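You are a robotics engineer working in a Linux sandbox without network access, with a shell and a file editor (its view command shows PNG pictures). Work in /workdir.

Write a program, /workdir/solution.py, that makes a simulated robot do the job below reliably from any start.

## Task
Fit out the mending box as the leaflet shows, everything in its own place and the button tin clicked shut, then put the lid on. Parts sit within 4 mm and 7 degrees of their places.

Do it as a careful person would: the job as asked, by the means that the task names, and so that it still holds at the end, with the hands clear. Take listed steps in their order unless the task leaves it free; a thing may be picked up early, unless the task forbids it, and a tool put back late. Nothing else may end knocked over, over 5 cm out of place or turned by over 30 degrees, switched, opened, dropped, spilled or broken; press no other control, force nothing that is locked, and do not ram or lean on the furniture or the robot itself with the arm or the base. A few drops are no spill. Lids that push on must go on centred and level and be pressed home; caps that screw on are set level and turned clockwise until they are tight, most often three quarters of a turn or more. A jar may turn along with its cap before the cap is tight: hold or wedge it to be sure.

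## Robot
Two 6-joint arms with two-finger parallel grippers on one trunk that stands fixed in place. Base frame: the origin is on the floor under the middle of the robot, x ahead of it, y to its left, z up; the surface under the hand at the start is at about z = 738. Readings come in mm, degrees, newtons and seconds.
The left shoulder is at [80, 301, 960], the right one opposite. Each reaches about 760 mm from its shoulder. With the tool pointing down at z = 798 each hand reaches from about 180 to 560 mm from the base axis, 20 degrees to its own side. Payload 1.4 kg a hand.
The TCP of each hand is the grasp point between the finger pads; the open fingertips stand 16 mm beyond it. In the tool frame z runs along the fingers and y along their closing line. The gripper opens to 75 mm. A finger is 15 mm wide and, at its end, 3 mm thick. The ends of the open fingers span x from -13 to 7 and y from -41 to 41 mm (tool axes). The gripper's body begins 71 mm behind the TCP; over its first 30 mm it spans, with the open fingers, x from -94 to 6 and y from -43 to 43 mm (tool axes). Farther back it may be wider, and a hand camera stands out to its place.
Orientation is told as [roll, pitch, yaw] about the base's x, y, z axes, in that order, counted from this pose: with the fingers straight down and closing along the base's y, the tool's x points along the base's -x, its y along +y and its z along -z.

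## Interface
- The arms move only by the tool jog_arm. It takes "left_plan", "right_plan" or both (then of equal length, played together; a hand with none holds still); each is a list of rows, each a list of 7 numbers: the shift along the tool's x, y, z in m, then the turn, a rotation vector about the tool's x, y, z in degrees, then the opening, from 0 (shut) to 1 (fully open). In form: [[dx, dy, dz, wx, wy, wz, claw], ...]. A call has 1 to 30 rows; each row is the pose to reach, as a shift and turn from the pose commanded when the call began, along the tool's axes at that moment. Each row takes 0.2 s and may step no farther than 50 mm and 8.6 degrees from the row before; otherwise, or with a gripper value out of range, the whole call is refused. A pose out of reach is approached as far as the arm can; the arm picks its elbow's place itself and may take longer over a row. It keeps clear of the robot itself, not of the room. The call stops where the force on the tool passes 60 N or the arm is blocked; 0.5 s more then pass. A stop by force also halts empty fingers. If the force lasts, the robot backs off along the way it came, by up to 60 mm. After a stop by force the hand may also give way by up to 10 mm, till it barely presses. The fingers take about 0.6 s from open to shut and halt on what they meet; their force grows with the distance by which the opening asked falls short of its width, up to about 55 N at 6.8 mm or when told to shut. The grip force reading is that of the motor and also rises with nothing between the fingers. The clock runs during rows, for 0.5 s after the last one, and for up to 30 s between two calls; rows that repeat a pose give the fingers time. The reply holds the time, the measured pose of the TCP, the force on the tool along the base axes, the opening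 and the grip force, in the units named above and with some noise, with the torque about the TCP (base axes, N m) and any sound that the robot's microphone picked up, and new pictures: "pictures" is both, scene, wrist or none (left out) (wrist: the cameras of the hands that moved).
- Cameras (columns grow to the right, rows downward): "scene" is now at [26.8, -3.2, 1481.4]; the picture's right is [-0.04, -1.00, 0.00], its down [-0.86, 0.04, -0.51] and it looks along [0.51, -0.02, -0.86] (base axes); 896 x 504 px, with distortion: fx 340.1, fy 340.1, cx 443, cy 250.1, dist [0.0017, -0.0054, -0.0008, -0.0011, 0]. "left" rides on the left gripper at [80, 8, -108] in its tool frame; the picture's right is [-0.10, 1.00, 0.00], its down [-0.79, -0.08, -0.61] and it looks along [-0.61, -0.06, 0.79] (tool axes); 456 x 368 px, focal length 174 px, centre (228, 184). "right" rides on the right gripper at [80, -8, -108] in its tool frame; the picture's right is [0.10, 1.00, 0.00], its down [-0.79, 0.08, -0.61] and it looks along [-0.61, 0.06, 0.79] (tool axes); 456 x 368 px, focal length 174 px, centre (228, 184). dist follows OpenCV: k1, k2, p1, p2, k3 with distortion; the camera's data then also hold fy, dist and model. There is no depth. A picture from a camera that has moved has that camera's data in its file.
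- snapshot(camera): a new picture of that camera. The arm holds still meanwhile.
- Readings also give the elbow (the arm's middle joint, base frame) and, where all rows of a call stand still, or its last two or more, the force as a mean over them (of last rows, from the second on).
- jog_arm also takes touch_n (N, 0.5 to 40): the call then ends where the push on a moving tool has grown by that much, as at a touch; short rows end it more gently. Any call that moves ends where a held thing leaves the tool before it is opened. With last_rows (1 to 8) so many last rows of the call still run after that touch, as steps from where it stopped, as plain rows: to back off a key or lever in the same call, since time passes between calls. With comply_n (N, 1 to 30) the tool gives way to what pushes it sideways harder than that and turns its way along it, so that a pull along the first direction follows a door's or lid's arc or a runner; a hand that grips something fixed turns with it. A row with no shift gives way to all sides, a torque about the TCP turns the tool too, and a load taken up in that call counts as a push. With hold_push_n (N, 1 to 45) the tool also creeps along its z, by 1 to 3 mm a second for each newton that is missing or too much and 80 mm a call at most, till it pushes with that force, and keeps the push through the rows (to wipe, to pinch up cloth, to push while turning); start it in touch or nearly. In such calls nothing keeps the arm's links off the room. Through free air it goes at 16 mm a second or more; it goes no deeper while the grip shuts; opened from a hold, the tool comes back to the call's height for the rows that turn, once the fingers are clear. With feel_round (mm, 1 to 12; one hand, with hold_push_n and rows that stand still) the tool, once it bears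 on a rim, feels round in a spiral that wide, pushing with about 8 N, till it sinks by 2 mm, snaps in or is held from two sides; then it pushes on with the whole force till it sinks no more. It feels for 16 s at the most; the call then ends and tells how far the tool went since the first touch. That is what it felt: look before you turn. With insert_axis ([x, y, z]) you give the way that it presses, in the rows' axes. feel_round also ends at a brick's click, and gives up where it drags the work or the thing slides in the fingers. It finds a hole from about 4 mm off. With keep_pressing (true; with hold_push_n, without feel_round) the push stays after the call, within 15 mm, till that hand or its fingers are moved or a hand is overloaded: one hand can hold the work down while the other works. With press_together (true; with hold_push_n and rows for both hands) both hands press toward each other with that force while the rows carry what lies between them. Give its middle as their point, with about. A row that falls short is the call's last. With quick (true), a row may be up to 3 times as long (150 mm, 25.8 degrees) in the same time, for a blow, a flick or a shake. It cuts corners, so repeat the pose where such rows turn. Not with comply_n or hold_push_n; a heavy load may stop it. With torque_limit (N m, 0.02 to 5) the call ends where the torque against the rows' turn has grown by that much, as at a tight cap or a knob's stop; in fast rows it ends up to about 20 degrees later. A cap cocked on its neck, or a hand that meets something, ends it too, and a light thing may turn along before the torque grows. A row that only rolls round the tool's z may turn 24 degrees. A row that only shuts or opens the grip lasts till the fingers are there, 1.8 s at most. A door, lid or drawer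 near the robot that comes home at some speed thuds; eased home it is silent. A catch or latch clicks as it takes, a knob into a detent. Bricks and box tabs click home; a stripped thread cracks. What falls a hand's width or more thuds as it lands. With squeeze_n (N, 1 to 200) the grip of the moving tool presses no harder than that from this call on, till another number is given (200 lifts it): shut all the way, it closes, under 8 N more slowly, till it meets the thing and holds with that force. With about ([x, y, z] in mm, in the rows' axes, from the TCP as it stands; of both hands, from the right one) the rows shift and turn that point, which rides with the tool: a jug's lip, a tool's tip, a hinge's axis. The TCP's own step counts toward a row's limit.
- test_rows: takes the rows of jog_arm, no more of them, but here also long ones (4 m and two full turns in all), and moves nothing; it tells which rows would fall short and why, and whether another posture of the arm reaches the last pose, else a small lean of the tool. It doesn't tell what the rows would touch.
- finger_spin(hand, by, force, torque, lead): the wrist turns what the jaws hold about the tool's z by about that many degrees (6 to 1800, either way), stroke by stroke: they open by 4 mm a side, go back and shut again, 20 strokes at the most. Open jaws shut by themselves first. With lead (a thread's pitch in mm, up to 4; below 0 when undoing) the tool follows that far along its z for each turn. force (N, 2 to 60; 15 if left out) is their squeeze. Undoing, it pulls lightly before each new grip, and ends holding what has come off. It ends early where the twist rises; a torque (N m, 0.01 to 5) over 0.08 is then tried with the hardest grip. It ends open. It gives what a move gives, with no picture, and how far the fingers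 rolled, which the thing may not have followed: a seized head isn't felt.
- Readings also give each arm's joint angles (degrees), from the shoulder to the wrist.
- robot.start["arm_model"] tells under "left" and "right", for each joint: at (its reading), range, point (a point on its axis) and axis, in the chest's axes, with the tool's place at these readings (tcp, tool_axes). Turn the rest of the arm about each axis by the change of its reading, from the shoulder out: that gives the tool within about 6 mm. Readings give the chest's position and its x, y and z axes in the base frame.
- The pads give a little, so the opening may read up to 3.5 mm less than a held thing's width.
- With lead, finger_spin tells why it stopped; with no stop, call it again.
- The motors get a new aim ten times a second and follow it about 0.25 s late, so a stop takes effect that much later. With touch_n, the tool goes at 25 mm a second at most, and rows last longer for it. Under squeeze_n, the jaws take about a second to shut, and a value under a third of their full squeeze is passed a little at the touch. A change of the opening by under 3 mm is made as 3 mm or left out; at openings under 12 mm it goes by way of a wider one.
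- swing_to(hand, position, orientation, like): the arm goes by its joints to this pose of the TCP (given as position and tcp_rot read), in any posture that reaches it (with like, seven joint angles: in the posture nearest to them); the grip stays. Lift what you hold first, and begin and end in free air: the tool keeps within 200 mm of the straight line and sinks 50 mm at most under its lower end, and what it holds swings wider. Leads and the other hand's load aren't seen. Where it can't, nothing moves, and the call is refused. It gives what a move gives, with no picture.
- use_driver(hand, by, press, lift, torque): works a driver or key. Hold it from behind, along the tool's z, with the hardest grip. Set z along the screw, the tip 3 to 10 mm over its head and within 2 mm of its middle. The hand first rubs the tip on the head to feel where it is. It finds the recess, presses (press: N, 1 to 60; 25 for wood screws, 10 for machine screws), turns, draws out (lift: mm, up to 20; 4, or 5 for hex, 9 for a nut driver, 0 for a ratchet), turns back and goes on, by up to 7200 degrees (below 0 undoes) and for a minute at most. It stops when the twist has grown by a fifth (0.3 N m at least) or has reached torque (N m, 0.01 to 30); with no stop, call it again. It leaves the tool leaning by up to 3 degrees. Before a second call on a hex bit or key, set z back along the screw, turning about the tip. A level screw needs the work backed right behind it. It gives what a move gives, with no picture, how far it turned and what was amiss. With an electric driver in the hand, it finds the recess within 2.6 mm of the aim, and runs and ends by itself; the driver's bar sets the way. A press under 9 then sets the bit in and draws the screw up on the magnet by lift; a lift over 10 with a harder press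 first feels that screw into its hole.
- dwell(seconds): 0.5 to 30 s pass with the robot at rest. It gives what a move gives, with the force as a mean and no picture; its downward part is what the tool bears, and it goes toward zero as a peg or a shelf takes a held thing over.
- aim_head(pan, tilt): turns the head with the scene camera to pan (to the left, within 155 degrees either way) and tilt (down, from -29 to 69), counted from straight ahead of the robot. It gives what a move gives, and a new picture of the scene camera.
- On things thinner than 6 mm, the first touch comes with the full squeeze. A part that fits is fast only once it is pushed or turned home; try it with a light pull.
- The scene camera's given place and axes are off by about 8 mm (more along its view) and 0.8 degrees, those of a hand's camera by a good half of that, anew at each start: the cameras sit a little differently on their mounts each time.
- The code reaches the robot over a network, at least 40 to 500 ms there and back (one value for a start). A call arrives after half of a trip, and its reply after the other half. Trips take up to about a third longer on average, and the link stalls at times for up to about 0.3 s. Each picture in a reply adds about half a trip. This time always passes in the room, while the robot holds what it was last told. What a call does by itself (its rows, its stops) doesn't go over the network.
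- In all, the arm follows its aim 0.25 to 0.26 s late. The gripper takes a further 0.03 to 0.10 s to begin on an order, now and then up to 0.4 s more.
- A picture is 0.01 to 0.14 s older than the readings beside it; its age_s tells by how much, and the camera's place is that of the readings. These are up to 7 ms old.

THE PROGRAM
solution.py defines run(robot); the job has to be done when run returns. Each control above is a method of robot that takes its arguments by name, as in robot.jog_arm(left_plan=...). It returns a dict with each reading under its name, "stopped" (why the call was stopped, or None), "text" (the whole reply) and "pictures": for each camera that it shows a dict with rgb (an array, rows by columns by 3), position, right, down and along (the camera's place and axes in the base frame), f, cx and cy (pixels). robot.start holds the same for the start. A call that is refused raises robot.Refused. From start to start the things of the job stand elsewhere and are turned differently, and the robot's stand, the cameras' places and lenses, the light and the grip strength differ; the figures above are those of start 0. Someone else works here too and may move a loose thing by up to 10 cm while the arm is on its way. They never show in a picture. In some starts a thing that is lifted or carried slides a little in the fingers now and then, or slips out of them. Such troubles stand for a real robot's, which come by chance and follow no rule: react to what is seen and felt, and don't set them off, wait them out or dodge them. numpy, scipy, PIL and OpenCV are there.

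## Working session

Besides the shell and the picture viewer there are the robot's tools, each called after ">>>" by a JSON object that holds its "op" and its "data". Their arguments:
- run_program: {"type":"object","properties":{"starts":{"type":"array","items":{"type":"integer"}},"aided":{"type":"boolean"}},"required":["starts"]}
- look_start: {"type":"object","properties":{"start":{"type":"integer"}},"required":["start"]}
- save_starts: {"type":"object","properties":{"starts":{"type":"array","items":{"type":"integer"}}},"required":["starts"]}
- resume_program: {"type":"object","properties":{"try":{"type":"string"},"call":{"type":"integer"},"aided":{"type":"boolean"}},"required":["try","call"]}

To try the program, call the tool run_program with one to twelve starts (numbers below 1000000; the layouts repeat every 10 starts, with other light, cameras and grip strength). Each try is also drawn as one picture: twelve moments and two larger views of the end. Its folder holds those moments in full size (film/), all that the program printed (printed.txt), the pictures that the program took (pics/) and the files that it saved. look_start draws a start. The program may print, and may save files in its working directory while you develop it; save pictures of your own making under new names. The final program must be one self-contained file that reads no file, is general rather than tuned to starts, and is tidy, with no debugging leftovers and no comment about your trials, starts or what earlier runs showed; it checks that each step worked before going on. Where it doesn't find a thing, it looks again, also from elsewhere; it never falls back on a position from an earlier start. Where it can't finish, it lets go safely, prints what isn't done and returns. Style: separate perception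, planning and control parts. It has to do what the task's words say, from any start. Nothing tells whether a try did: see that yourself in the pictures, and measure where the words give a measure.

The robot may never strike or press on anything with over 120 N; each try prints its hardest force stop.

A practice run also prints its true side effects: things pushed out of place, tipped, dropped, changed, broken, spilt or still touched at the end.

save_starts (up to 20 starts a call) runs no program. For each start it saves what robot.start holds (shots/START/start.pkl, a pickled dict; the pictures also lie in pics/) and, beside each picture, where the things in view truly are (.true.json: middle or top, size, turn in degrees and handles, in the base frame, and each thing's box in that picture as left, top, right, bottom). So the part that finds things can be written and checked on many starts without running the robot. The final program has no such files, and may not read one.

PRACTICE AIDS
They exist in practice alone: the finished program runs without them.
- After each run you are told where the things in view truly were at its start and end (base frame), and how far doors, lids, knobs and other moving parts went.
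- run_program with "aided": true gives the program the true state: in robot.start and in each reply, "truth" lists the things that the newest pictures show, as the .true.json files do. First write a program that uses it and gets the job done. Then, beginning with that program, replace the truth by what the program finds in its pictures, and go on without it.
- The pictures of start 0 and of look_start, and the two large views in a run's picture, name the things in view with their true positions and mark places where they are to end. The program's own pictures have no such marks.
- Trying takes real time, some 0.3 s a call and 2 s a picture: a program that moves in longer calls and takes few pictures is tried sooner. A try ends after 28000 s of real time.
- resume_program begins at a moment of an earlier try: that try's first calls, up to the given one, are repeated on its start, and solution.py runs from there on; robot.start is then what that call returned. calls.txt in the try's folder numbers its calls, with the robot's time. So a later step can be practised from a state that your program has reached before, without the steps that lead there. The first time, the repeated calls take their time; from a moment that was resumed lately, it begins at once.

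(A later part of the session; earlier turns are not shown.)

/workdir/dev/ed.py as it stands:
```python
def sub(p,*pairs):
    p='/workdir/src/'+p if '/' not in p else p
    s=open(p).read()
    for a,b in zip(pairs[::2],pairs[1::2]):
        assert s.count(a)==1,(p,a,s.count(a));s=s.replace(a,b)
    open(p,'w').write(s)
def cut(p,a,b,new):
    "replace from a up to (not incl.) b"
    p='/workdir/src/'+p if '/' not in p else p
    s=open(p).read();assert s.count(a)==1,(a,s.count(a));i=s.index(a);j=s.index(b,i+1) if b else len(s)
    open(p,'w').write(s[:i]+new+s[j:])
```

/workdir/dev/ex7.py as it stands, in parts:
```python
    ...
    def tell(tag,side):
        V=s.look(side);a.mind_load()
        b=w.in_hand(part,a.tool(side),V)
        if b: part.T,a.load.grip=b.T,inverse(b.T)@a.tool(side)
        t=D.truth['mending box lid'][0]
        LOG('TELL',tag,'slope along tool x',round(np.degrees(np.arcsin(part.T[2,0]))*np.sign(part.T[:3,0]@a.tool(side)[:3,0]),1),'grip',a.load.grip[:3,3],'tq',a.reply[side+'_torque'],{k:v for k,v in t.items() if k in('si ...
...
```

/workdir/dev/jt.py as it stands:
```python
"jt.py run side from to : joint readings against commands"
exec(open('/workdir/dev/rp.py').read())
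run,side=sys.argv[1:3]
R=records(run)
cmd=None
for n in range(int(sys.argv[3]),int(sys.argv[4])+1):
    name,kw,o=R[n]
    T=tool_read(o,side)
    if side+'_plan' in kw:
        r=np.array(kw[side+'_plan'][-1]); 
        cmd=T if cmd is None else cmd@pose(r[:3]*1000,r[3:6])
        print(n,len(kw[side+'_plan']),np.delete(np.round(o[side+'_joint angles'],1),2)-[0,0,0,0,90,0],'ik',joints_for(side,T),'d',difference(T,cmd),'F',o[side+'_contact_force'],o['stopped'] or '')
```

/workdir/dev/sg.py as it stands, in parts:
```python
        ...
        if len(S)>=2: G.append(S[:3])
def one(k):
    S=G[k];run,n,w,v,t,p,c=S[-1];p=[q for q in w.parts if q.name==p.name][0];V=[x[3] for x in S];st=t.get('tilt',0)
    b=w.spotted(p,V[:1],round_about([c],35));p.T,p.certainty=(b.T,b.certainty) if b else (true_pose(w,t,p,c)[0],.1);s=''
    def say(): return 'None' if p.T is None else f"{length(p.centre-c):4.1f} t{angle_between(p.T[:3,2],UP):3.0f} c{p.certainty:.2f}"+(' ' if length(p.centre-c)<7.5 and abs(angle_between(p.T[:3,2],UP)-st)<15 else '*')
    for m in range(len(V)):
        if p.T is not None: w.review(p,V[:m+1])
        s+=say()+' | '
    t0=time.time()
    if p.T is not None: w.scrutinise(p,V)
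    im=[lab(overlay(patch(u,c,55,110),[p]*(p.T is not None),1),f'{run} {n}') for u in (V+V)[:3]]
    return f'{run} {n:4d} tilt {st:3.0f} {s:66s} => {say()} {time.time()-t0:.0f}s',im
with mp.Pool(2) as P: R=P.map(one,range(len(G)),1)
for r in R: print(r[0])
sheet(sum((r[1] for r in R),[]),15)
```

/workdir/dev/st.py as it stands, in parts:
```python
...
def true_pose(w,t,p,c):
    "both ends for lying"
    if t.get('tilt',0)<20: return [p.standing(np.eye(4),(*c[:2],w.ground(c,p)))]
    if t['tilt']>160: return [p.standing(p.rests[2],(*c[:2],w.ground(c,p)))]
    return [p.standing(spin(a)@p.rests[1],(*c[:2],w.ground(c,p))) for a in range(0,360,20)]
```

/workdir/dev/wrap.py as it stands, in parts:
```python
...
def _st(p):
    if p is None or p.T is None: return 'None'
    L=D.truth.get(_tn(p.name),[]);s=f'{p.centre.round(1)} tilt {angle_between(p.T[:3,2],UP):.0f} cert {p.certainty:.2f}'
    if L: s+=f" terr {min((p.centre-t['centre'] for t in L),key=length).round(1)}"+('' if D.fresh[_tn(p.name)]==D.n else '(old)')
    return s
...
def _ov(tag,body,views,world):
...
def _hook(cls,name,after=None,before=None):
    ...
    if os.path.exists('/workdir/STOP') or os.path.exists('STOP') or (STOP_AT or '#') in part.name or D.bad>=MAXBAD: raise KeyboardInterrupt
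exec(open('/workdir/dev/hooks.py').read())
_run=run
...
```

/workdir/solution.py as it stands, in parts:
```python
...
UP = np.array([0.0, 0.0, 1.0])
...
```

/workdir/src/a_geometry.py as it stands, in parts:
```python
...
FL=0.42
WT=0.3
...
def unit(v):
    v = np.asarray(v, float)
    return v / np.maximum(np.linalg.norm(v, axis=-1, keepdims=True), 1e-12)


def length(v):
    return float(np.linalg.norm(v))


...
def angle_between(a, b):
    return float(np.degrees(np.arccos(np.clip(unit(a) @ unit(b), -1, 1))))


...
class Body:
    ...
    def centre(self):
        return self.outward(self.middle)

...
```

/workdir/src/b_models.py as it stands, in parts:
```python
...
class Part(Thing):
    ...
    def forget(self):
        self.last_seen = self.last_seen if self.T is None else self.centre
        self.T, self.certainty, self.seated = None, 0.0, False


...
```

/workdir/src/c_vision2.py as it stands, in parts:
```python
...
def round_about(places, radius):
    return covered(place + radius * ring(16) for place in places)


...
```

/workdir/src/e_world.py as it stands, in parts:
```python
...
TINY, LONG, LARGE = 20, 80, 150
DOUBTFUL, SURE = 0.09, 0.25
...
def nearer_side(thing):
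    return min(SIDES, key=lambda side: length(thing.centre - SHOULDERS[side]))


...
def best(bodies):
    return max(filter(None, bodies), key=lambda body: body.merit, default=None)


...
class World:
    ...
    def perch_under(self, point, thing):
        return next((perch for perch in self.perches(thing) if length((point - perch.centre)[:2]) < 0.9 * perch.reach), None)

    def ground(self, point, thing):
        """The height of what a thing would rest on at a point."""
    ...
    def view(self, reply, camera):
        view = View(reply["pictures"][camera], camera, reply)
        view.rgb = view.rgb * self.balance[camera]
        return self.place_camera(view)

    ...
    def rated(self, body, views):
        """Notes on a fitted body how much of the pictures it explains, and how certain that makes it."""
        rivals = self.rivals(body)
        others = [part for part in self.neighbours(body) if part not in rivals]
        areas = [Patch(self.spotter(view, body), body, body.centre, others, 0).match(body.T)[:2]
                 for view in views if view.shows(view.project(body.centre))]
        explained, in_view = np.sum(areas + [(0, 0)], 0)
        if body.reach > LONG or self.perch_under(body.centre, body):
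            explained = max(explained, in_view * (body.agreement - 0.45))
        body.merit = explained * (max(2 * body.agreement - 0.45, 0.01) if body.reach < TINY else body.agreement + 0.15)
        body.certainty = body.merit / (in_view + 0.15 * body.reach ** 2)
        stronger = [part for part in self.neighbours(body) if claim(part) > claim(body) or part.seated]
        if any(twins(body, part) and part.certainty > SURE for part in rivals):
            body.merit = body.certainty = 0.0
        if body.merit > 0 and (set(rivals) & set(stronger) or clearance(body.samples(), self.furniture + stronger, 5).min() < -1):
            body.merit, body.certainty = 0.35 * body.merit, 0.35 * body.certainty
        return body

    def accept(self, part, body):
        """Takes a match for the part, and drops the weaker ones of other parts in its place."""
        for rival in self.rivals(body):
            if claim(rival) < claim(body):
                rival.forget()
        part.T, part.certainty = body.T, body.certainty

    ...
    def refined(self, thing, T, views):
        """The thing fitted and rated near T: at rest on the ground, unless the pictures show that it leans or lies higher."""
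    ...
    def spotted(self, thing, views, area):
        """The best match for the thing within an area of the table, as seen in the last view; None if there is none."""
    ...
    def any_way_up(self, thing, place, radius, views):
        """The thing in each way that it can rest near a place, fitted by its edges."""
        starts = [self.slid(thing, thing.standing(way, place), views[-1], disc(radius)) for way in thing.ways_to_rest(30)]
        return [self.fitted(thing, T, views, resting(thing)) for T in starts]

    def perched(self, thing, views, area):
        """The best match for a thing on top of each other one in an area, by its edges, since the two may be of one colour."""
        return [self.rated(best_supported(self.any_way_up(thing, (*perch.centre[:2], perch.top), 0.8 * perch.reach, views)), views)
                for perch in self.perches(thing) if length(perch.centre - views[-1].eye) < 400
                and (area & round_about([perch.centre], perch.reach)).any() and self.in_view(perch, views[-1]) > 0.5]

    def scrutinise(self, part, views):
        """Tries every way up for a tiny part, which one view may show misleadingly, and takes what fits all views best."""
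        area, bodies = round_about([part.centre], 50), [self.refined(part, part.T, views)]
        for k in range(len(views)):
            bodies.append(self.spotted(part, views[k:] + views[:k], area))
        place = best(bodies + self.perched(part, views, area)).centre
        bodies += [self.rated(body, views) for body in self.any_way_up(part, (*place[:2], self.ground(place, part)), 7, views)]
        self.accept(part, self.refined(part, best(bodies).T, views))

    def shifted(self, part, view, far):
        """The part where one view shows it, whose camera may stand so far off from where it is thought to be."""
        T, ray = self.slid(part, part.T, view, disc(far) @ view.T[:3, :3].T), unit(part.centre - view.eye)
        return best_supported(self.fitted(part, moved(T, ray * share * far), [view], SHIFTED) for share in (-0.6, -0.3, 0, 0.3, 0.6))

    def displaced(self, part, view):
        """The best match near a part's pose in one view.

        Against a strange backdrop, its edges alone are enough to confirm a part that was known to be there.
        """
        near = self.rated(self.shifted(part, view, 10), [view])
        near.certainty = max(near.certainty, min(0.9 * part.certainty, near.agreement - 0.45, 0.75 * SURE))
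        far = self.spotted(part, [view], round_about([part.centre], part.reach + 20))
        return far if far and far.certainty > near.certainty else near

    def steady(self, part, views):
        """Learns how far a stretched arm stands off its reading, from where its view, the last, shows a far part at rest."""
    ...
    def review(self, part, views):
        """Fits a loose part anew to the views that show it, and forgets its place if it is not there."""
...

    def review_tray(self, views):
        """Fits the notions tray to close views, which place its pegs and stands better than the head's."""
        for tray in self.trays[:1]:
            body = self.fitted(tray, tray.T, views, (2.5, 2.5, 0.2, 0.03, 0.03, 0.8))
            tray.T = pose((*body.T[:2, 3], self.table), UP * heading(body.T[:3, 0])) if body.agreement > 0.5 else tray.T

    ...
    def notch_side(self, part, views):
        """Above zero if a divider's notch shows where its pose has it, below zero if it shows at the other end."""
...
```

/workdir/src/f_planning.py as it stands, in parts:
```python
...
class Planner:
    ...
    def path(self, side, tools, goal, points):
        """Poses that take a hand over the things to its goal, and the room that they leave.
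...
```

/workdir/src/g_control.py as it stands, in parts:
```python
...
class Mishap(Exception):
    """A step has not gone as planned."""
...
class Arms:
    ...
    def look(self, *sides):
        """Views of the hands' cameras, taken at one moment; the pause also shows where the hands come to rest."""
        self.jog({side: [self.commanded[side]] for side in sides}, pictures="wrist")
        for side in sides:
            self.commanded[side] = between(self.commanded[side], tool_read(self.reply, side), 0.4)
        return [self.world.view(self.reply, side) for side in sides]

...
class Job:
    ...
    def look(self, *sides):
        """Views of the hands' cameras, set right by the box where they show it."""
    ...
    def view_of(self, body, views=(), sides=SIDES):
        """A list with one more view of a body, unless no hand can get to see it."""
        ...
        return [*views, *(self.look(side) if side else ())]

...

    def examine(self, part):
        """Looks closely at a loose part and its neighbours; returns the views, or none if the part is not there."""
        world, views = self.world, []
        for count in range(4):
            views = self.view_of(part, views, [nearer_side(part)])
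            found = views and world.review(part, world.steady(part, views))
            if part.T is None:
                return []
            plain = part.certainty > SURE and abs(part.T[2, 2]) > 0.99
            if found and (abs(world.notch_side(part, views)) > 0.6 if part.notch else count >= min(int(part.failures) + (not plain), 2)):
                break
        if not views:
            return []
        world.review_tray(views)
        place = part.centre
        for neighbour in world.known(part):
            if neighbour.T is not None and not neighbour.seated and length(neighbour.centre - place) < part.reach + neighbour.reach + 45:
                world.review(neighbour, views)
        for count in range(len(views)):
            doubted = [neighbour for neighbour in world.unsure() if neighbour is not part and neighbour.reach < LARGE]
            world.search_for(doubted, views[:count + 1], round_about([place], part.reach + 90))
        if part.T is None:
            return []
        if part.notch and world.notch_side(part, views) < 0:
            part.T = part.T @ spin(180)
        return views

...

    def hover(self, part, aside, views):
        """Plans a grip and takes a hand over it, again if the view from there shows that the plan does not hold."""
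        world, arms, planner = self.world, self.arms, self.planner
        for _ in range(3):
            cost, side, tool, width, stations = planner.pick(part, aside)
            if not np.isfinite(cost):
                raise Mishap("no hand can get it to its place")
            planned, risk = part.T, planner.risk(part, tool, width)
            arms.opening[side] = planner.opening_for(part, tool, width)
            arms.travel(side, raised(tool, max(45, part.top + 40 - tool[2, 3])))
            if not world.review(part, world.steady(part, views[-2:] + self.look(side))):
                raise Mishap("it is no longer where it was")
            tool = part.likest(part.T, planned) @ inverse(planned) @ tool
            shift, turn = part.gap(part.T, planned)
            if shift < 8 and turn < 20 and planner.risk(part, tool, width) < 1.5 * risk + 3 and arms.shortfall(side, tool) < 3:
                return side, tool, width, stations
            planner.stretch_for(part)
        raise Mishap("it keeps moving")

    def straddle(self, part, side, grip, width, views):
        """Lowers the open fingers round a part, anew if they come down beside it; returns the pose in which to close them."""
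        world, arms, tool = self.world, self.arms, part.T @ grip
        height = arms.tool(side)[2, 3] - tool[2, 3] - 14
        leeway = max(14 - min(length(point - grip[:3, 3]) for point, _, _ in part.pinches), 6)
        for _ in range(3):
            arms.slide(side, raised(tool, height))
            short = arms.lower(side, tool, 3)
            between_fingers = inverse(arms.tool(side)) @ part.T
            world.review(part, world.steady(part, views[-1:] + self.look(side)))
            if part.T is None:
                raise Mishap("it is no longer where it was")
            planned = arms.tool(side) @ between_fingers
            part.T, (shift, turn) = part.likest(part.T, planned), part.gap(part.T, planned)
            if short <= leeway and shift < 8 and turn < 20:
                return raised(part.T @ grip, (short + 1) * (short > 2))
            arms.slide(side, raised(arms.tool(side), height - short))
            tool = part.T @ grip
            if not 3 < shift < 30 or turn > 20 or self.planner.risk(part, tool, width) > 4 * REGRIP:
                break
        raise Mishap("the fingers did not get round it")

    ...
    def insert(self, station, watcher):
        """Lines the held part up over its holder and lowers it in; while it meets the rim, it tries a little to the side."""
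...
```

View /workdir/v/m.png

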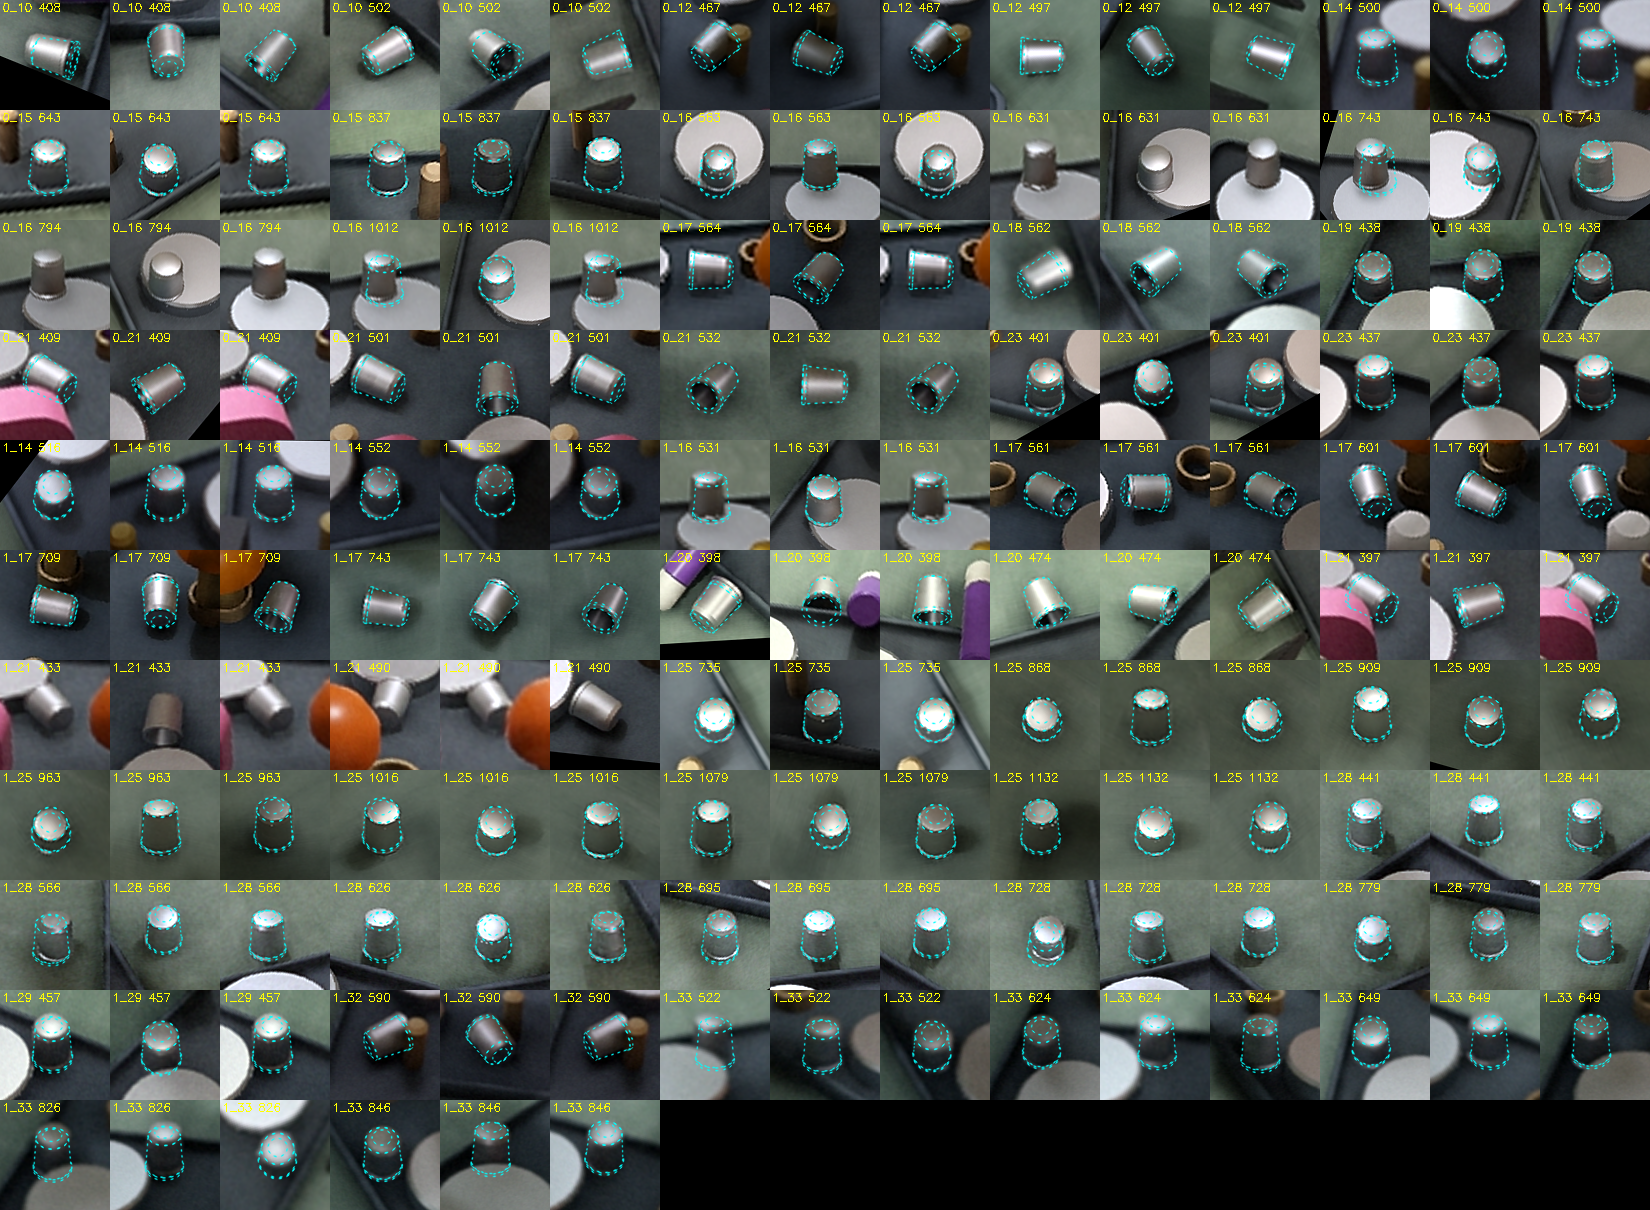

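```bash
cd /workdir && cat > /tmp/t6.py <<'EOF'
s=open('/workdir/dev/sg.py').read();exec(s[:s.index('def one(k)')])
np.set_printoptions(precision=1)
for S in G:
    run,n,w,v,t,p,c=S[-1]
    if not (run in('0_16','1_16') or (run,n) in (('1_21',433),('1_21',490))): continue
    p=[q for q in w.parts if q.name==p.name][0];V=[x[3] for x in S];lid=[q for q in w.parts if q.name=='tin lid'][0]
    print(run,n,'lid',None if lid.T is None else (lid.centre-c,round(lid.certainty,2)),end=' ')
    if lid.T is not None: w.review(lid,V);print('->',None if lid.T is None else (lid.centre-c,round(lid.certainty,2),round(angle_between(lid.T[:3,2],UP))))
    for VV in [[u] for u in V]+[V]:
        b=best(w.refined(p,T,VV) for T in true_pose(w,t,p,c));P=w.perched(p,VV,round_about([c],30))
        print('    true',b.centre-c,f'a{b.agreement:.2f} c{b.certainty:.2f}',[f'{q.centre-c} t{angle_between(q.T[:3,2],UP):.0f} a{q.agreement:.2f} c{q.certainty:.2f}' for q in P])
EOF
python /tmp/t6.py
```

```text
0_16 563 lid (array([  4.2, -12.6, -18.7]), np.float64(0.55)) -> (array([  3.1, -11.3, -17.8]), np.float64(0.45), 0)
    true [-1.5 -1.3 -1.2] a0.72 c0.24 ['[-1.5 -1.3 -1.2] t0 a0.72 c0.24']
    true [-1.9  2.0  0.6] a0.74 c0.36 ['[-1.9  2.2  0.6] t0 a0.74 c0.36']
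    true [-2.0  1.3  1.0] a0.76 c0.30 ['[-2.0  1.4  1.0] t0 a0.76 c0.30']
0_16 631 lid (array([  4.8, -13.2, -18.7]), np.float64(0.55)) -> (array([  2.5, -12.1, -18.2]), np.float64(0.52), 0)
    true [-0.6  4.9 -1.1] a0.68 c0.41 ['[-0.4  5.4 -1.3] t0 a0.65 c0.38']
    true [ 0.3 -0.6 -1.6] a0.55 c0.05 ['[ 0.3 -0.6 -1.6] t0 a0.55 c0.05']
    true [-1.6  3.7 -1.0] a0.84 c0.45 ['[-1.6  3.7 -1.1] t0 a0.84 c0.45']
    true [-1.4  2.6 -0.1] a0.71 c0.24 ['[-1.4  2.6 -0.1] t0 a0.71 c0.24']
0_16 743 lid (array([  5.1, -13.4, -18.7]), np.float64(0.55)) -> (array([  3.3, -16.8, -16.5]), np.float64(0.47), 0)
    true [-1.9  1.4  1.4] a0.66 c0.41 ['[-1.9  1.5  1.4] t0 a0.67 c0.42']
    true [-0.9 -2.3  0.3] a0.71 c0.22 ['[-0.9 -2.3  0.2] t0 a0.73 c0.24']
    true [ 1.4 -1.5 -0.3] a0.63 c0.12 ['[ 1.5 -1.6 -0.4] t0 a0.66 c0.15']
    true [-0.1 -0.6  0.9] a0.72 c0.25 ['[ 0.1 -0.7  0.8] t0 a0.64 c0.15']
0_16 794 lid (array([  5.1, -13.3, -18.7]), np.float64(0.55)) -> (array([  1.8, -11.5, -17.4]), np.float64(0.42), 0)
    true [-1.0  4.9 -0.5] a0.62 c0.27 ['[-0.8  5.1 -0.6] t0 a0.62 c0.27']
    true [ 0.6 -1.3 -0.5] a0.65 c0.14 ['[ 0.7 -1.4 -0.6] t0 a0.65 c0.14']
    true [-2.7  3.2  0.3] a0.79 c0.42 ['[-2.7  3.4  0.2] t0 a0.79 c0.43']
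    true [-2.7  2.2  1.1] a0.76 c0.31 ['[-2.7  3.1  0.4] t0 a0.55 c0.09']
0_16 1012 lid (array([  4.0, -14.5, -18.7]), np.float64(0.55)) -> (array([  3.2, -16.7, -16.8]), np.float64(0.49), 0)
    true [-1.8  2.6  0.2] a0.77 c0.45 ['[-1.8  2.6  0.2] t0 a0.77 c0.45']
    true [-1.2 -1.1 -0.1] a0.65 c0.14 ['[-1.3 -1.1 -0.1] t0 a0.65 c0.14']
    true [-1.5 -1.0  0.4] a0.72 c0.24 ['[-1.5 -1.0  0.4] t0 a0.72 c0.24']
1_16 531 lid (array([  2.1, -11.1, -17.5]), np.float64(0.49)) -> (array([  2.1, -16.1, -17.5]), np.float64(0.51), 0)
    true [-2.7  4.0 -0.5] a0.78 c0.47 ['[-2.5  4.6 -0.8] t0 a0.78 c0.47']
    true [-1.4  0.1 -0.5] a0.71 c0.21 ['[-1.5  0.1 -0.4] t0 a0.71 c0.21']
    true [-2.0 -0.1  0.1] a0.78 c0.34 ['[-2.0 -0.1  0.1] t0 a0.79 c0.35']
1_21 433 lid (array([-27.5,  34.8,  -2.2]), np.float64(0.81)) -> (array([-27.9,  35.6,  -2.2]), np.float64(0.72), 0)
    true [-1.3  1.6  1.3] a0.63 c0.07 ['[-40.4  18.2  13.1] t94 a0.36 c-0.02']
    true [-0.7  2.1  1.1] a0.52 c0.30 ['[-25.4  52.5  13.2] t94 a0.26 c-0.01']
    true [-1.9  4.6  0.9] a0.78 c0.38 ['[-17.6  13.4  13.6] t94 a0.24 c-0.00']
1_21 490 lid (array([-27.3,  34.8,  -2.2]), np.float64(0.81)) -> (array([-29.0,  37.8,  -0.6]), np.float64(0.72), 1)
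    true [1.2 2.7 0.7] a0.54 c0.10 ['[-55.6  43.4  15.1] t94 a0.38 c-0.09']
    true [-0.5  5.2  1.6] a0.67 c0.14 ['[-26.1  65.8  17.7] t180 a0.71 c-0.14']
    true [-0.5  4.6  1.3] a0.45 c0.42 ['[-9.9 25.4 15.2] t94 a0.29 c-0.02']
    true [-0.0  3.4  1.9] a0.73 c0.43 ['[-17.3  63.0  15.4] t94 a0.29 c-0.04']
```

```bash
cd /workdir && cat > /tmp/e5.py <<'EOF'
import sys;sys.path.insert(0,'/workdir/dev')
from ed import *
cut('e_world.py','    def scrutinise(','    def shifted(','''    def scrutinise(self, part, views):
        """Looks for a tiny part in each view, as one alone may mislead, and takes the pose that fits them all best."""
        area = round_about([part.centre], 50)
        body = best([self.refined(part, part.T, views)] + [self.spotted(part, views[k:] + views[:k], area) for k in range(len(views))])
        place = (*body.centre[:2], self.ground(body.centre, part))
        part.T = best([body] + [self.rated(rival, views) for rival in self.any_way_up(part, place, 7, views)]).T

''')
sub('e_world.py','''        if body.reach > LONG or self.perch_under(body.centre, body):
            explained = max(explained, in_view * (body.agreement - 0.45))
''','''        if body.reach > LONG or self.perch_under(body.centre, body):
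            explained = max(explained, in_view * (body.agreement - (0.45 if body.reach > LONG else 0.35)))
''')
sub('/workdir/dev/sg.py','''    for m in range(len(V)):
        if p.T is not None: w.review(p,V[:m+1])
        s+=say()+' | '
    t0=time.time()
    if p.T is not None: w.scrutinise(p,V)
''','''    t0=time.time();s+=say();w.scrutinise(p,V);s+=say();w.review(p,V)
''','{s:66s}','{s:40s}',"for r in R: print(r[0])","for r in R: print(r[0]) if '*' in r[0] or 'None' in r[0] or float(r[0].split(' c')[-1][:4])<.3 else 0")
EOF
python /tmp/e5.py; time python dev/sg.py
```

```text
0_12  467 tilt  94 10.1 t 94 c0.33* 3.1 t 94 c0.33          =>  2.9 t 94 c0.49  2s
0_16  631 tilt   0 41.5 t  0 c0.72* 3.3 t  0 c0.72          =>  3.2 t  0 c0.32  7s
0_16  743 tilt   0 22.6 t  0 c0.55* 2.8 t  0 c0.55          =>  6.4 t  0 c0.29  7s
0_16  794 tilt   0 29.9 t  0 c0.51* 6.3 t  0 c0.51          => 35.0 t  0 c0.80* 9s
0_16 1012 tilt   0 34.5 t  0 c0.82* 1.8 t  0 c0.82          =>  1.7 t  0 c0.23  4s
1_16  531 tilt   0 44.4 t  0 c0.79* 1.9 t  0 c0.79          =>  1.8 t  0 c0.33  3s
1_21  433 tilt  93  2.4 t 94 c0.04  2.5 t 94 c0.04          =>  2.5 t 94 c0.22  4s
1_21  490 tilt  93  2.3 t 94 c0.01  4.2 t 94 c0.01          =>  4.2 t 94 c0.26  5s
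1_28  728 tilt   0  2.1 t  0 c0.49  3.7 t  0 c0.49          =>  4.2 t  0 c0.26  2s
1_33  522 tilt   0 20.1 t  0 c0.33* 2.5 t  0 c0.33          =>  2.0 t  0 c0.32  3s
1_33  649 tilt   0  2.9 t  0 c0.26  3.1 t  0 c0.26          =>  3.6 t  0 c0.29  4s
real	1m26.922s
user	2m46.502s
sys	0m1.674s
```

```bash
cd /workdir && cat > /tmp/e6.py <<'EOF'
import sys;sys.path.insert(0,'/workdir/dev')
from ed import *
cut('e_world.py','    def scrutinise(','    def shifted(','')
sub('e_world.py','''    def review_tray(''','''    def scrutinise(self, part, views):
        """Looks for a tiny part in each view, as one alone may mislead, and takes the pose that fits them all best."""
        area = round_about([part.centre], 50)
        body = best([self.refined(part, part.T, views)] + [self.spotted(part, views[k:] + views[:k], area) for k in range(len(views))])
        place = (*body.centre[:2], self.ground(body.centre, part))
        body = best([body] + [self.rated(rival, views) for rival in self.any_way_up(part, place, 7, views)])
        if body.certainty > DOUBTFUL:
            self.accept(part, body)
        else:
            part.forget()

    def review_tray(''','''        Against a strange backdrop, its edges alone are enough to confirm a part that was known to be there.
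''','''        Its edges alone, or a match on the same line of sight, are enough to confirm a part that was known to be there.
''','''        return far if far and far.certainty > near.certainty else near
''','''        if far and length(np.cross(far.centre - near.centre, unit(near.centre - view.eye))) < 7 and part.reach < TINY:
            near.certainty = max(near.certainty, far.certainty)
        return far if far and far.certainty > near.certainty else near
''')
sub('/workdir/dev/sg.py','s+=say();w.review(p,V)','')
cut('g_control.py','    def examine(','        world.review_tray(views)','''    def study(self, part):
        """Looks at a loose part from as many sides as it takes to know its pose; returns the views."""
        world, views = self.world, []
        for count in range(4):
            views = self.view_of(part, views, [nearer_side(part)])
            if not views or part.reach < TINY and count < 2:
                continue
            if part.reach < TINY:
                world.scrutinise(part, views)
                break
            found = world.review(part, world.steady(part, views))
            if part.T is None:
                break
            plain = part.certainty > SURE and abs(part.T[2, 2]) > 0.99
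            if found and (abs(world.notch_side(part, views)) > 0.6 if part.notch else count >= min(int(part.failures) + (not plain), 2)):
                break
        return views

    def examine(self, part):
        """Looks closely at a loose part and its neighbours; returns the views, or none if the part is not there."""
        world, views = self.world, self.study(part)
        if not views or part.T is None:
            return []
''')
sub('g_control.py','''    def hover(self''','''    def confirm(self, part, side, views):
        """Fits a part anew with the view of the hand that is to take it. If that has let it down before, the fingers will tell."""
        before = part.T
        self.world.review(part, self.world.steady(part, views + self.look(side)))
        if part.T is None and len(part.letdowns) < 2:
            raise Mishap("it is no longer where it was")
        part.T = before if part.T is None else part.T

    def hover(self''','''            if not world.review(part, world.steady(part, views[-2:] + self.look(side))):
                raise Mishap("it is no longer where it was")
''','''            self.confirm(part, side, views[-2:])
''','''        world, arms, planner = self.world, self.arms, self.planner
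        for _ in range(3):
            cost, side''','''        arms, planner = self.arms, self.planner
        for _ in range(3):
            cost, side''','''            world.review(part, world.steady(part, views[-1:] + self.look(side)))
            if part.T is None:
                raise Mishap("it is no longer where it was")
''','''            self.confirm(part, side, views[-1:])
''','world, arms, tool = self.world, self.arms, part.T @ grip','arms, tool = self.arms, part.T @ grip')
sub('a_geometry.py','FL=0.42\nWT=0.3\n','','(FL, 1)','(0.42, 1)')
sub('c_vision2.py','(WT, 1)','(0.3, 1)')
open('/workdir/dev/hooks.py','a').write("_hook(World,'scrutinise',lambda s,r,p,V:_ov('review',p,V,s) or f'{p.name} {_st(p)}')\n")
EOF
python /tmp/e6.py; python dev/sg.py; cat dev/lg.sh; X="path|register|search_for|viewpoint" W=230 dev/lg.sh 031_start25 560 690 | head -90
```

```text
0_12  467 tilt  94 10.1 t 94 c0.33*                         =>  3.1 t 94 c0.46  1s
0_16  631 tilt   0 41.5 t  0 c0.72*                         =>  3.3 t  0 c0.33  5s
0_16  743 tilt   0 22.6 t  0 c0.55*                         =>  2.8 t  0 c0.11  5s
0_16  794 tilt   0 29.9 t  0 c0.51*                         =>  6.3 t  0 c0.23  5s
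0_16 1012 tilt   0 34.5 t  0 c0.82*                         =>  1.8 t  0 c0.25  3s
1_16  531 tilt   0 44.4 t  0 c0.79*                         =>  1.9 t  0 c0.33  3s
1_21  433 tilt  93  2.4 t 94 c0.04                          =>  2.5 t 94 c0.22  3s
1_21  490 tilt  93  2.3 t 94 c0.01                          =>  4.2 t 94 c0.26  5s
1_33  522 tilt   0 20.1 t  0 c0.33*                         =>  2.5 t  0 c0.32  4s
#!/bin/bash
# lg.sh run from to [j] : compact log
awk -v a=${2:-0} -v b=${3:-99999} '($1+0>=a && $1+0<=b)' /workdir/runs/$1*/log.txt | grep -vE "${4:+^$}${4:- \. (jog|aim)|viewpoint|> (advance|find|hover|take|bring|insert|check|recover)|register .* surprise [12]?[0-9]\.}" | sed -E 's/ +/ /g; s/\[ /\[/g; s/ \]/\]/g; s/\. / /g; s/\.\]/]/g; s/ \[[0-4]\.[0-9]s\]//; s/^ ?([0-9]+) [0-9]+s/\1/; s/ scale [0-9.]+//; s/(width [0-9]+)\.[0-9]+/\1/' | sed -E "s/own-only \[[^]]*\]//" | grep -vE "${X:-^$}" | cut -c1-${W:-200}
564 lower 11.3
564 sink False [-0.6 -1.8 10.3]
566 in_hand gold thimble agr 0.67 moved(tool) [-0 0 -0.1 -0 -0 -0] off seat [0.7 -1.8 30 -2.2 0.6 0]  [6.9 1.6 -0.6]
569 in_hand gold thimble agr 0.57 moved(tool) [0.2 0 -0.5 0 -0 0] off seat [0.5 0.2 28.6 -0.1 0.3 0]  [6.8 2.5 -0]
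576 lower 13.0
579 lower 13.4
583 lower 13.1
589 lower 11.3
589 sink False [0.2 -1.3 11.1]
591 in_hand gold thimble agr 0.54 moved(tool) [0.1 -0 0 0 -0 0] off seat [-1.4 0.2 31.7 -1.8 0 0.3]  [6.9 2 0.1]
593 in_hand gold thimble agr 0.59 moved(tool) [0 0 -0.3 -0 -0 -0] off seat [0.4 0.8 31.3 -0.2 -0.1 0.3]  [7.7 2.2 0.7]
599 lower 13.5
602 lower 13.2
606 lower 12.8
611 lower 11.6
611 sink False [0.5 -2.1 11.2]
613 in_hand gold thimble agr 0.61 moved(tool) [0.2 -0.1 0.2 0 -0 0] off seat [-0.2 -3.2 27.1 -2.1 1 -0]  [7.2 2.4 0.4]
615 in_hand gold thimble agr 0.60 moved(tool) [-0.2 -0.1 0.2 -0 -0 -0] off seat [-0 0.5 27.4 -0.1 0.2 0.1]  [7.2 1.8 -0.3]
621 lower 13.1
624 lower 13.5
628 lower 12.4
634 lower 11.1
634 sink False [1.6 -3 10.9]
636 in_hand gold thimble agr 0.59 moved(tool) [0.4 0.1 -0.1 0 -0 0] off seat [-0.4 -3.5 28.7 -2.5 0.1 -0]  [6.8 2.2 1.1]
638 in_hand gold thimble agr 0.56 moved(tool) [-0 -0.1 -0 0 -0 0] off seat [-0.1 0.2 27.8 -0.1 0.2 0.1]  [7.1 2.3 0.2]
644 lower 13.4
647 lower 13.3
651 lower 12.9
657 lower 11.8
657 sink False [0.1 -1.9 11.4]
659 in_hand gold thimble agr 0.56 moved(tool) [0.9 -0.2 0.5 0 -0 0] off seat [1.5 -3.6 31 -2.1 0 -0]  [7.2 1.1 1.4]
661 in_hand gold thimble agr 0.56 moved(tool) [0.3 0.5 0 -0 -0 -0] off seat [0.4 -0 29 0.2 0.3 0.1]  [6.2 1.2 1.4]
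667 lower 14.2
670 lower 14.8
674 lower 14.1
680 lower 12.5
680 sink False [-0.5 -1.6 11.9]
682 in_hand gold thimble agr 0.48 moved(tool) [-0.1 -0.2 -0.1 0 -0 0] off seat [-0.5 0.2 31 -2.1 -0 -0.4]  [7.2 2 1.4]
682 MISHAP insert it does not go into its holder
683 put cost 1.7 [324 -131 763] tilt 49 onward 0.0 tilt 94
688 in_hand NONE
688 > set_down
```

```bash
cd /workdir && X="path|register|search_for|viewpoint|lower" W=200 dev/lg.sh 031_start25 470 560 | tail -32; X="path|register|search_for|viewpoint|lower" W=200 dev/lg.sh 031_start25 690 790 | head -40; ls runs/031_start25/ov | grep -i "thimble" | tr '\n' ' ' | cut -c1-900
```

```text
474 sink True [0.7 0.8 -0.7]
477 seen_through 0.00 agr 0.78
477 check_seat purple needle case True off [0.3 0.8 0.2 1.1 0.1 0] [482.2 -139.9 784.9] tilt 1 cert 0.41 terr [7.2 2.1 -1.1]
477 ATTEMPT gold thimble 0 real 1571 cpu 209
479 review gold thimble True [394.6 267.3 757.1] tilt 94 cert 0.22 terr [7.6 3.3 -0.9]
481 review gold thimble True [394.4 267.6 757.7] tilt 94 cert 0.40 terr [7.4 3.6 -0.3]
481 review tin lid True [432.1 324.3 755.3] tilt 0 cert 0.59
481 review tape measure True [390 212.4 774.2] tilt 90 cert 0.71
481 pick gold thimble cost 16.6 left [382 267 770] tilt 49 width 19 stations 71
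483 review gold thimble True [394.4 266.7 758.4] tilt 94 cert 0.40 terr [7.4 2.7 0.4]
491 review gold thimble True [394.9 268 759.3] tilt 94 cert 0.35 terr [7.9 4 1.3]
494 put cost 8.1 [511 5 804] tilt 45 onward 0.0 tilt 0
498 in_hand gold thimble agr 0.58 moved(tool) [0.5 0.1 -1.2 -0 -0 -0] off seat [2 3.6 46.6 0.3 -0.2 0.2]  [7 2.5 -0]
500 in_hand gold thimble agr 0.58 moved(tool) [0.3 -0 -0.4 -0 0 -0] off seat [-0.2 -0.5 28 0.2 -0.1 0.2]  [6.8 2.3 0.4]
517 sink False [0.7 -3.1 12.1]
519 in_hand gold thimble agr 0.54 moved(tool) [-0.3 -0.1 0.5 -0 -0 -0] off seat [0.9 -1.4 26.7 -2.7 0.6 -0.1]  [6.9 1.6 -1]
521 in_hand gold thimble agr 0.60 moved(tool) [0.2 0.1 -0.3 -0 0 -0] off seat [0.8 0.9 27.9 -0.4 -0.1 -0.1]  [6.7 2.4 0.2]
540 sink False [0.3 -2.8 11.1]
542 in_hand gold thimble agr 0.63 moved(tool) [-0.2 -0.1 0.2 -0 -0 -0] off seat [0.8 -2.5 28.7 -2.4 0.8 -0.1]  [6.9 2.1 0.1]
544 in_hand gold thimble agr 0.59 moved(tool) [-0 -0.1 0.1 -0 0 -0] off seat [-0.2 -0.7 27.5 -0.2 0.2 -0.1]  [6.8 1.5 -0.1]
696 ATTEMPT green needle case 0 real 2558 cpu 235
698 review green needle case True [476.1 170.4 781.4] tilt 0 cert 0.44 terr [7.1 3.4 -0.6]
698 review button tin True [554.4 154.3 772.6] tilt 0 cert 0.44
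698 review darning mushroom True [489.8 239.4 783.4] tilt 0 cert 0.19
698 review tape measure False [390 212.4 774.2] tilt 90 cert 0.71
698 pick green needle case cost 2.7 left [473 168 808] tilt 30 width 16 stations 1
701 review green needle case True [476.8 169 780.7] tilt 0 cert 0.52 terr [7.8 2 -1.3]
710 review green needle case True [477.5 169.7 781.2] tilt 0 cert 0.43 terr [8.5 2.7 -0.8]
713 put cost 1.8 [488 -100 811] tilt 30 onward 0.0 tilt 0
716 in_hand green needle case agr 0.65 moved(tool) [0.4 0.2 -1.2 -0 -0 0] off seat [1.8 -0.8 79.6 -0.2 -0.3 0.1]  [8 1.6 0.3]
718 in_hand green needle case agr 0.65 moved(tool) [0.3 -0.5 -0.2 -0 0 0] off seat [-1 1.1 25.6 0.2 -0 0.1]  [7.5 2.4 -0.7]
725 sink True [0 -0.1 -0.1]
728 seen_through 0.14 agr 0.74
728 check_seat green needle case True off [-0.3 1.1 0.3 1.3 0.7 0] [491.6 -101.3 785] tilt 1 cert 0.43 terr [8.6 2.7 -1]
728 ATTEMPT silver thimble 0 real 2614 cpu 240
730 review silver thimble True [399 93.5 758.6] tilt 0 cert 0.53 terr [7 3.5 -2.4]
730 pick silver thimble cost 4.0 right [399 91 768] tilt 15 width 19 stations 1
735 review silver thimble True [399.1 92.8 758.8] tilt 0 cert 0.50 terr [7.1 2.8 -2.2]
744 review silver thimble True [400.5 94.7 759.9] tilt 0 cert 0.40 terr [8.5 4.7 -1.1]
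747 put cost 4.9 [496 -47 802] tilt 15 onward 0.0 tilt 0
750 in_hand NONE
752 in_hand NONE
759 sink False [0.1 0.2 17.6]
761 in_hand NONE
763 in_hand NONE
770 sink False [1.4 0.6 17.5]
772 in_hand NONE
774 in_hand NONE
781 sink False [1 0 17.3]
783 in_hand NONE
786 in_hand NONE
0317_review_silver_thimble.jpg 0479_review_gold_thimble.jpg 0481_review_gold_thimble.jpg 0483_review_gold_thimble.jpg 0491_review_gold_thimble.jpg 0498_held_gold_thimble.jpg 0500_held_gold_thimble.jpg 0519_held_gold_thimble.jpg 0521_held_gold_thimble.jpg 0542_held_gold_thimble.jpg 0544_held_gold_thimble.jpg 0566_held_gold_thimble.jpg 0569_held_gold_thimble.jpg 0591_held_gold_thimble.jpg 0593_held_gold_thimble.jpg 0613_held_gold_thimble.jpg 0615_held_gold_thimble.jpg 0636_held_gold_thimble.jpg 0638_held_gold_thimble.jpg 0659_held_gold_thimble.jpg 0661_held_gold_thimble.jpg 0682_held_gold_thimble.jpg 0688_held_gold_thimble.jpg 0730_review_silver_thimble.jpg 0735_review_silver_thimble.jpg 0744_review_silver_thimble.jpg 0750_held_silver_thimble.jpg 0752_held_silver_thimble.jpg 0761_held_silver_thimble.jpg 0763_held_silver_thimble.jpg 0772_held_silver_thimble.jpg 0774_held_silver_thimble.jpg 
```

```bash
cd /workdir && python - <<'EOF'
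import cv2,numpy as np,glob
ims=[cv2.imread(glob.glob(f'runs/031_start25/ov/{n:04d}_*thimble*')[0])[:,-600:] for n in (491,498,521,744,750,752)]
cv2.imwrite('v/m.png',np.vstack([np.hstack(ims[:3]),np.hstack(ims[3:])]))
EOF
python dev/jt.py 031_start25 left 500 518; awk '/register/' runs/031_start25/log.txt | awk 'NR%25==1' | cut -c1-120
```

```text
500 1 [ 18.5  59.8  67.4  43.2 -45.7  99. ] ik [-18.5  59.8  67.5  43.2  45.7 -99. ] d [0. 0. 0. 0. 0. 0.] F [-0.4, 0.0, 0.1] 
501 1 [ 18.5  60.3  67.5  42.6 -45.7  99. ] ik [-18.5  60.3  67.6  42.5  45.7 -99. ] d [ 0.1 -0.3  0.7  0.  -0.1  0. ] F [-0.1, 0.4, 0.8] 
502 1 [ 18.4  61.   67.6  42.  -45.7  99. ] ik [-18.4  60.9  67.7  41.9  45.7 -99. ] d [0.5 0.5 0.4 0.1 0.  0.2] F [-0.5, 0.3, -0.4] 
503 1 [ 18.3  61.6  67.6  41.6 -45.7  98.9] ik [-18.2  61.7  67.4  41.8  45.7 -98.7] d [ 0.3  0.8  0.2  0.1  0.2 -0. ] F [-2.6, 0.2, 1.8] 
504 1 [ 18.3  62.2  67.6  40.9 -46.2  98.9] ik [-18.3  62.3  67.5  40.9  46.2 -98.9] d [-0.2 -1.2  2.4 -0.4  0.2 -0.1] F [-2.8, 1.0, 2.6] 
505 1 [ 18.3  62.1  67.6  40.9 -46.2  98.9] ik [-18.3  62.2  67.5  41.   46.2 -98.9] d [ 0.1 -0.7  1.4 -0.4  0.2 -0.1] F [-0.7, 0.1, 0.6] 
506 22 [ 18.3  62.7  66.8  41.1 -47.   98.8] ik [-18.3  62.7  66.8  41.1  46.9 -98.9] d [ 1.1 -1.5  3.8 -1.   0.4 -0.1] F [1.6, 0.3, 2.4] 
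507 1 [ 18.1  63.   67.1  40.5 -47.8  98.7] ik [-18.1  63.   67.1  40.6  47.9 -98.6] d [-0.1 -2.4  7.8 -2.   0.5 -0.4] F [-0.8, 1.2, 4.3] 
508 1 [ 18.   62.9  66.8  40.9 -47.7  98.6] ik [-18.   62.9  66.8  40.9  47.7 -98.6] d [ 0.7 -2.3  5.9 -1.8  0.5 -0.3] F [-1.9, -0.1, 1.4] 
509 22 [ 18.   62.8  66.9  40.9 -47.5  98.5] ik [-18.   62.8  66.9  40.8  47.5 -98.5] d [ 0.7 -2.3  5.  -1.7  0.2 -0.4] F [3.6, 0.2, 2.8] 
510 1 [ 18.1  63.   67.1  40.4 -47.9  98.5] ik [-18.1  63.1  67.1  40.4  48.  -98.6] d [-0.  -2.7  8.4 -2.1  0.4 -0.4] F [-0.4, 1.2, 5.2] 
511 1 [ 18.1  62.9  67.1  40.5 -47.8  98.5] ik [-18.   62.9  67.   40.6  47.9 -98.5] d [ 0.3 -2.2  6.6 -2.   0.4 -0.5] F [1.3, 0.6, 3.4] 
512 22 [ 18.1  62.8  67.   40.8 -47.4  98.6] ik [-18.1  62.8  67.   40.8  47.4 -98.6] d [ 0.5 -2.2  4.5 -1.5  0.3 -0.3] F [2.3, 0.5, 4.2] 
513 1 [ 18.1  63.   67.1  40.5 -47.9  98.6] ik [-18.   63.1  66.9  40.7  47.9 -98.6] d [ 0.3 -2.3  8.5 -2.   0.5 -0.4] F [-0.2, 1.8, 3.3] 
514 1 [ 17.9  63.6  66.9  40.4 -49.1  98.5] ik [-17.9  63.6  66.9  40.4  49.1 -98.6] d [-0.3 -2.6 12.7 -3.1  1.  -0.5] F [-2.2, 4.3, 6.9] 
515 1 [ 17.8  63.9  66.9  40.1 -49.8  98.5] ik [-17.8  63.9  66.9  40.2  49.8 -98.5] d [-0.8 -2.6 16.7 -3.7  1.3 -0.6] F [-1.9, 4.1, 9.6] 
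516 1 [ 17.6  64.3  66.9  39.8 -51.   98.5] ik [-17.6  64.3  66.8  40.   50.9 -98.3] d [-0.9 -2.2 21.2 -4.8  1.7 -0.6] F [-2.5, 6.3, 11.6] 
517 2 [ 17.9  63.3  67.   40.3 -48.9  98.3] ik [-17.9  63.3  67.   40.3  48.9 -98.3] d [-0.3 -3.   7.8 -3.   0.6 -0.7] F [-0.5, 0.1, 3.6] 
518 3 [ 17.8  61.2  66.8  42.4 -48.8  98.2] ik [-17.8  61.2  66.9  42.4  48.8 -98.2] d [ 0.2  1.1 -1.8 -0.1 -0.1 -0.1] F [1.7, -0.8, -0.4] 
   7    19s  register scene agr 0.83 surprise 0.8 box [ 485.8 -123.2  744.1 -102.3] scale 1.032 [0.4s]
  76   283s     register right agr 0.81 surprise 28.2 box [ 486.2 -118.   741.5 -101.7] scale 1.042 [0.1s]
 166   456s    register right agr 0.74 surprise 4.1 box [ 485.9 -118.8  741.5 -101.8] scale 1.042 [0.2s]
 317   764s     register left agr 0.70 surprise 24.5 box [ 488.2 -119.4  741.5 -102. ] scale 1.042 [0.2s]
 519  1177s     register left agr 0.80 surprise 15.8 box [ 488.2 -121.6  741.5 -101.4] scale 1.042 [0.1s]
 661  1423s     register right agr 0.66 surprise 0.5 box [ 488.7 -123.6  741.5 -101.6] scale 1.042 [0.1s]
 774  1640s     register right agr 0.70 surprise 5.0 box [ 490.2 -125.9  741.5 -101.7] scale 1.042 [0.1s]
 868  1819s     register right agr 0.66 surprise 16.2 box [ 491.2 -126.4  741.5 -101.8] scale 1.042 [0.1s]
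 973  2099s     register right agr 0.66 surprise 7.0 box [ 491.  -124.6  741.5 -101.6] scale 1.042 [0.2s]
1132  2588s     register right agr 0.76 surprise 18.0 box [ 490.4 -124.6  741.5 -101.6] scale 1.042 [0.1s]
```

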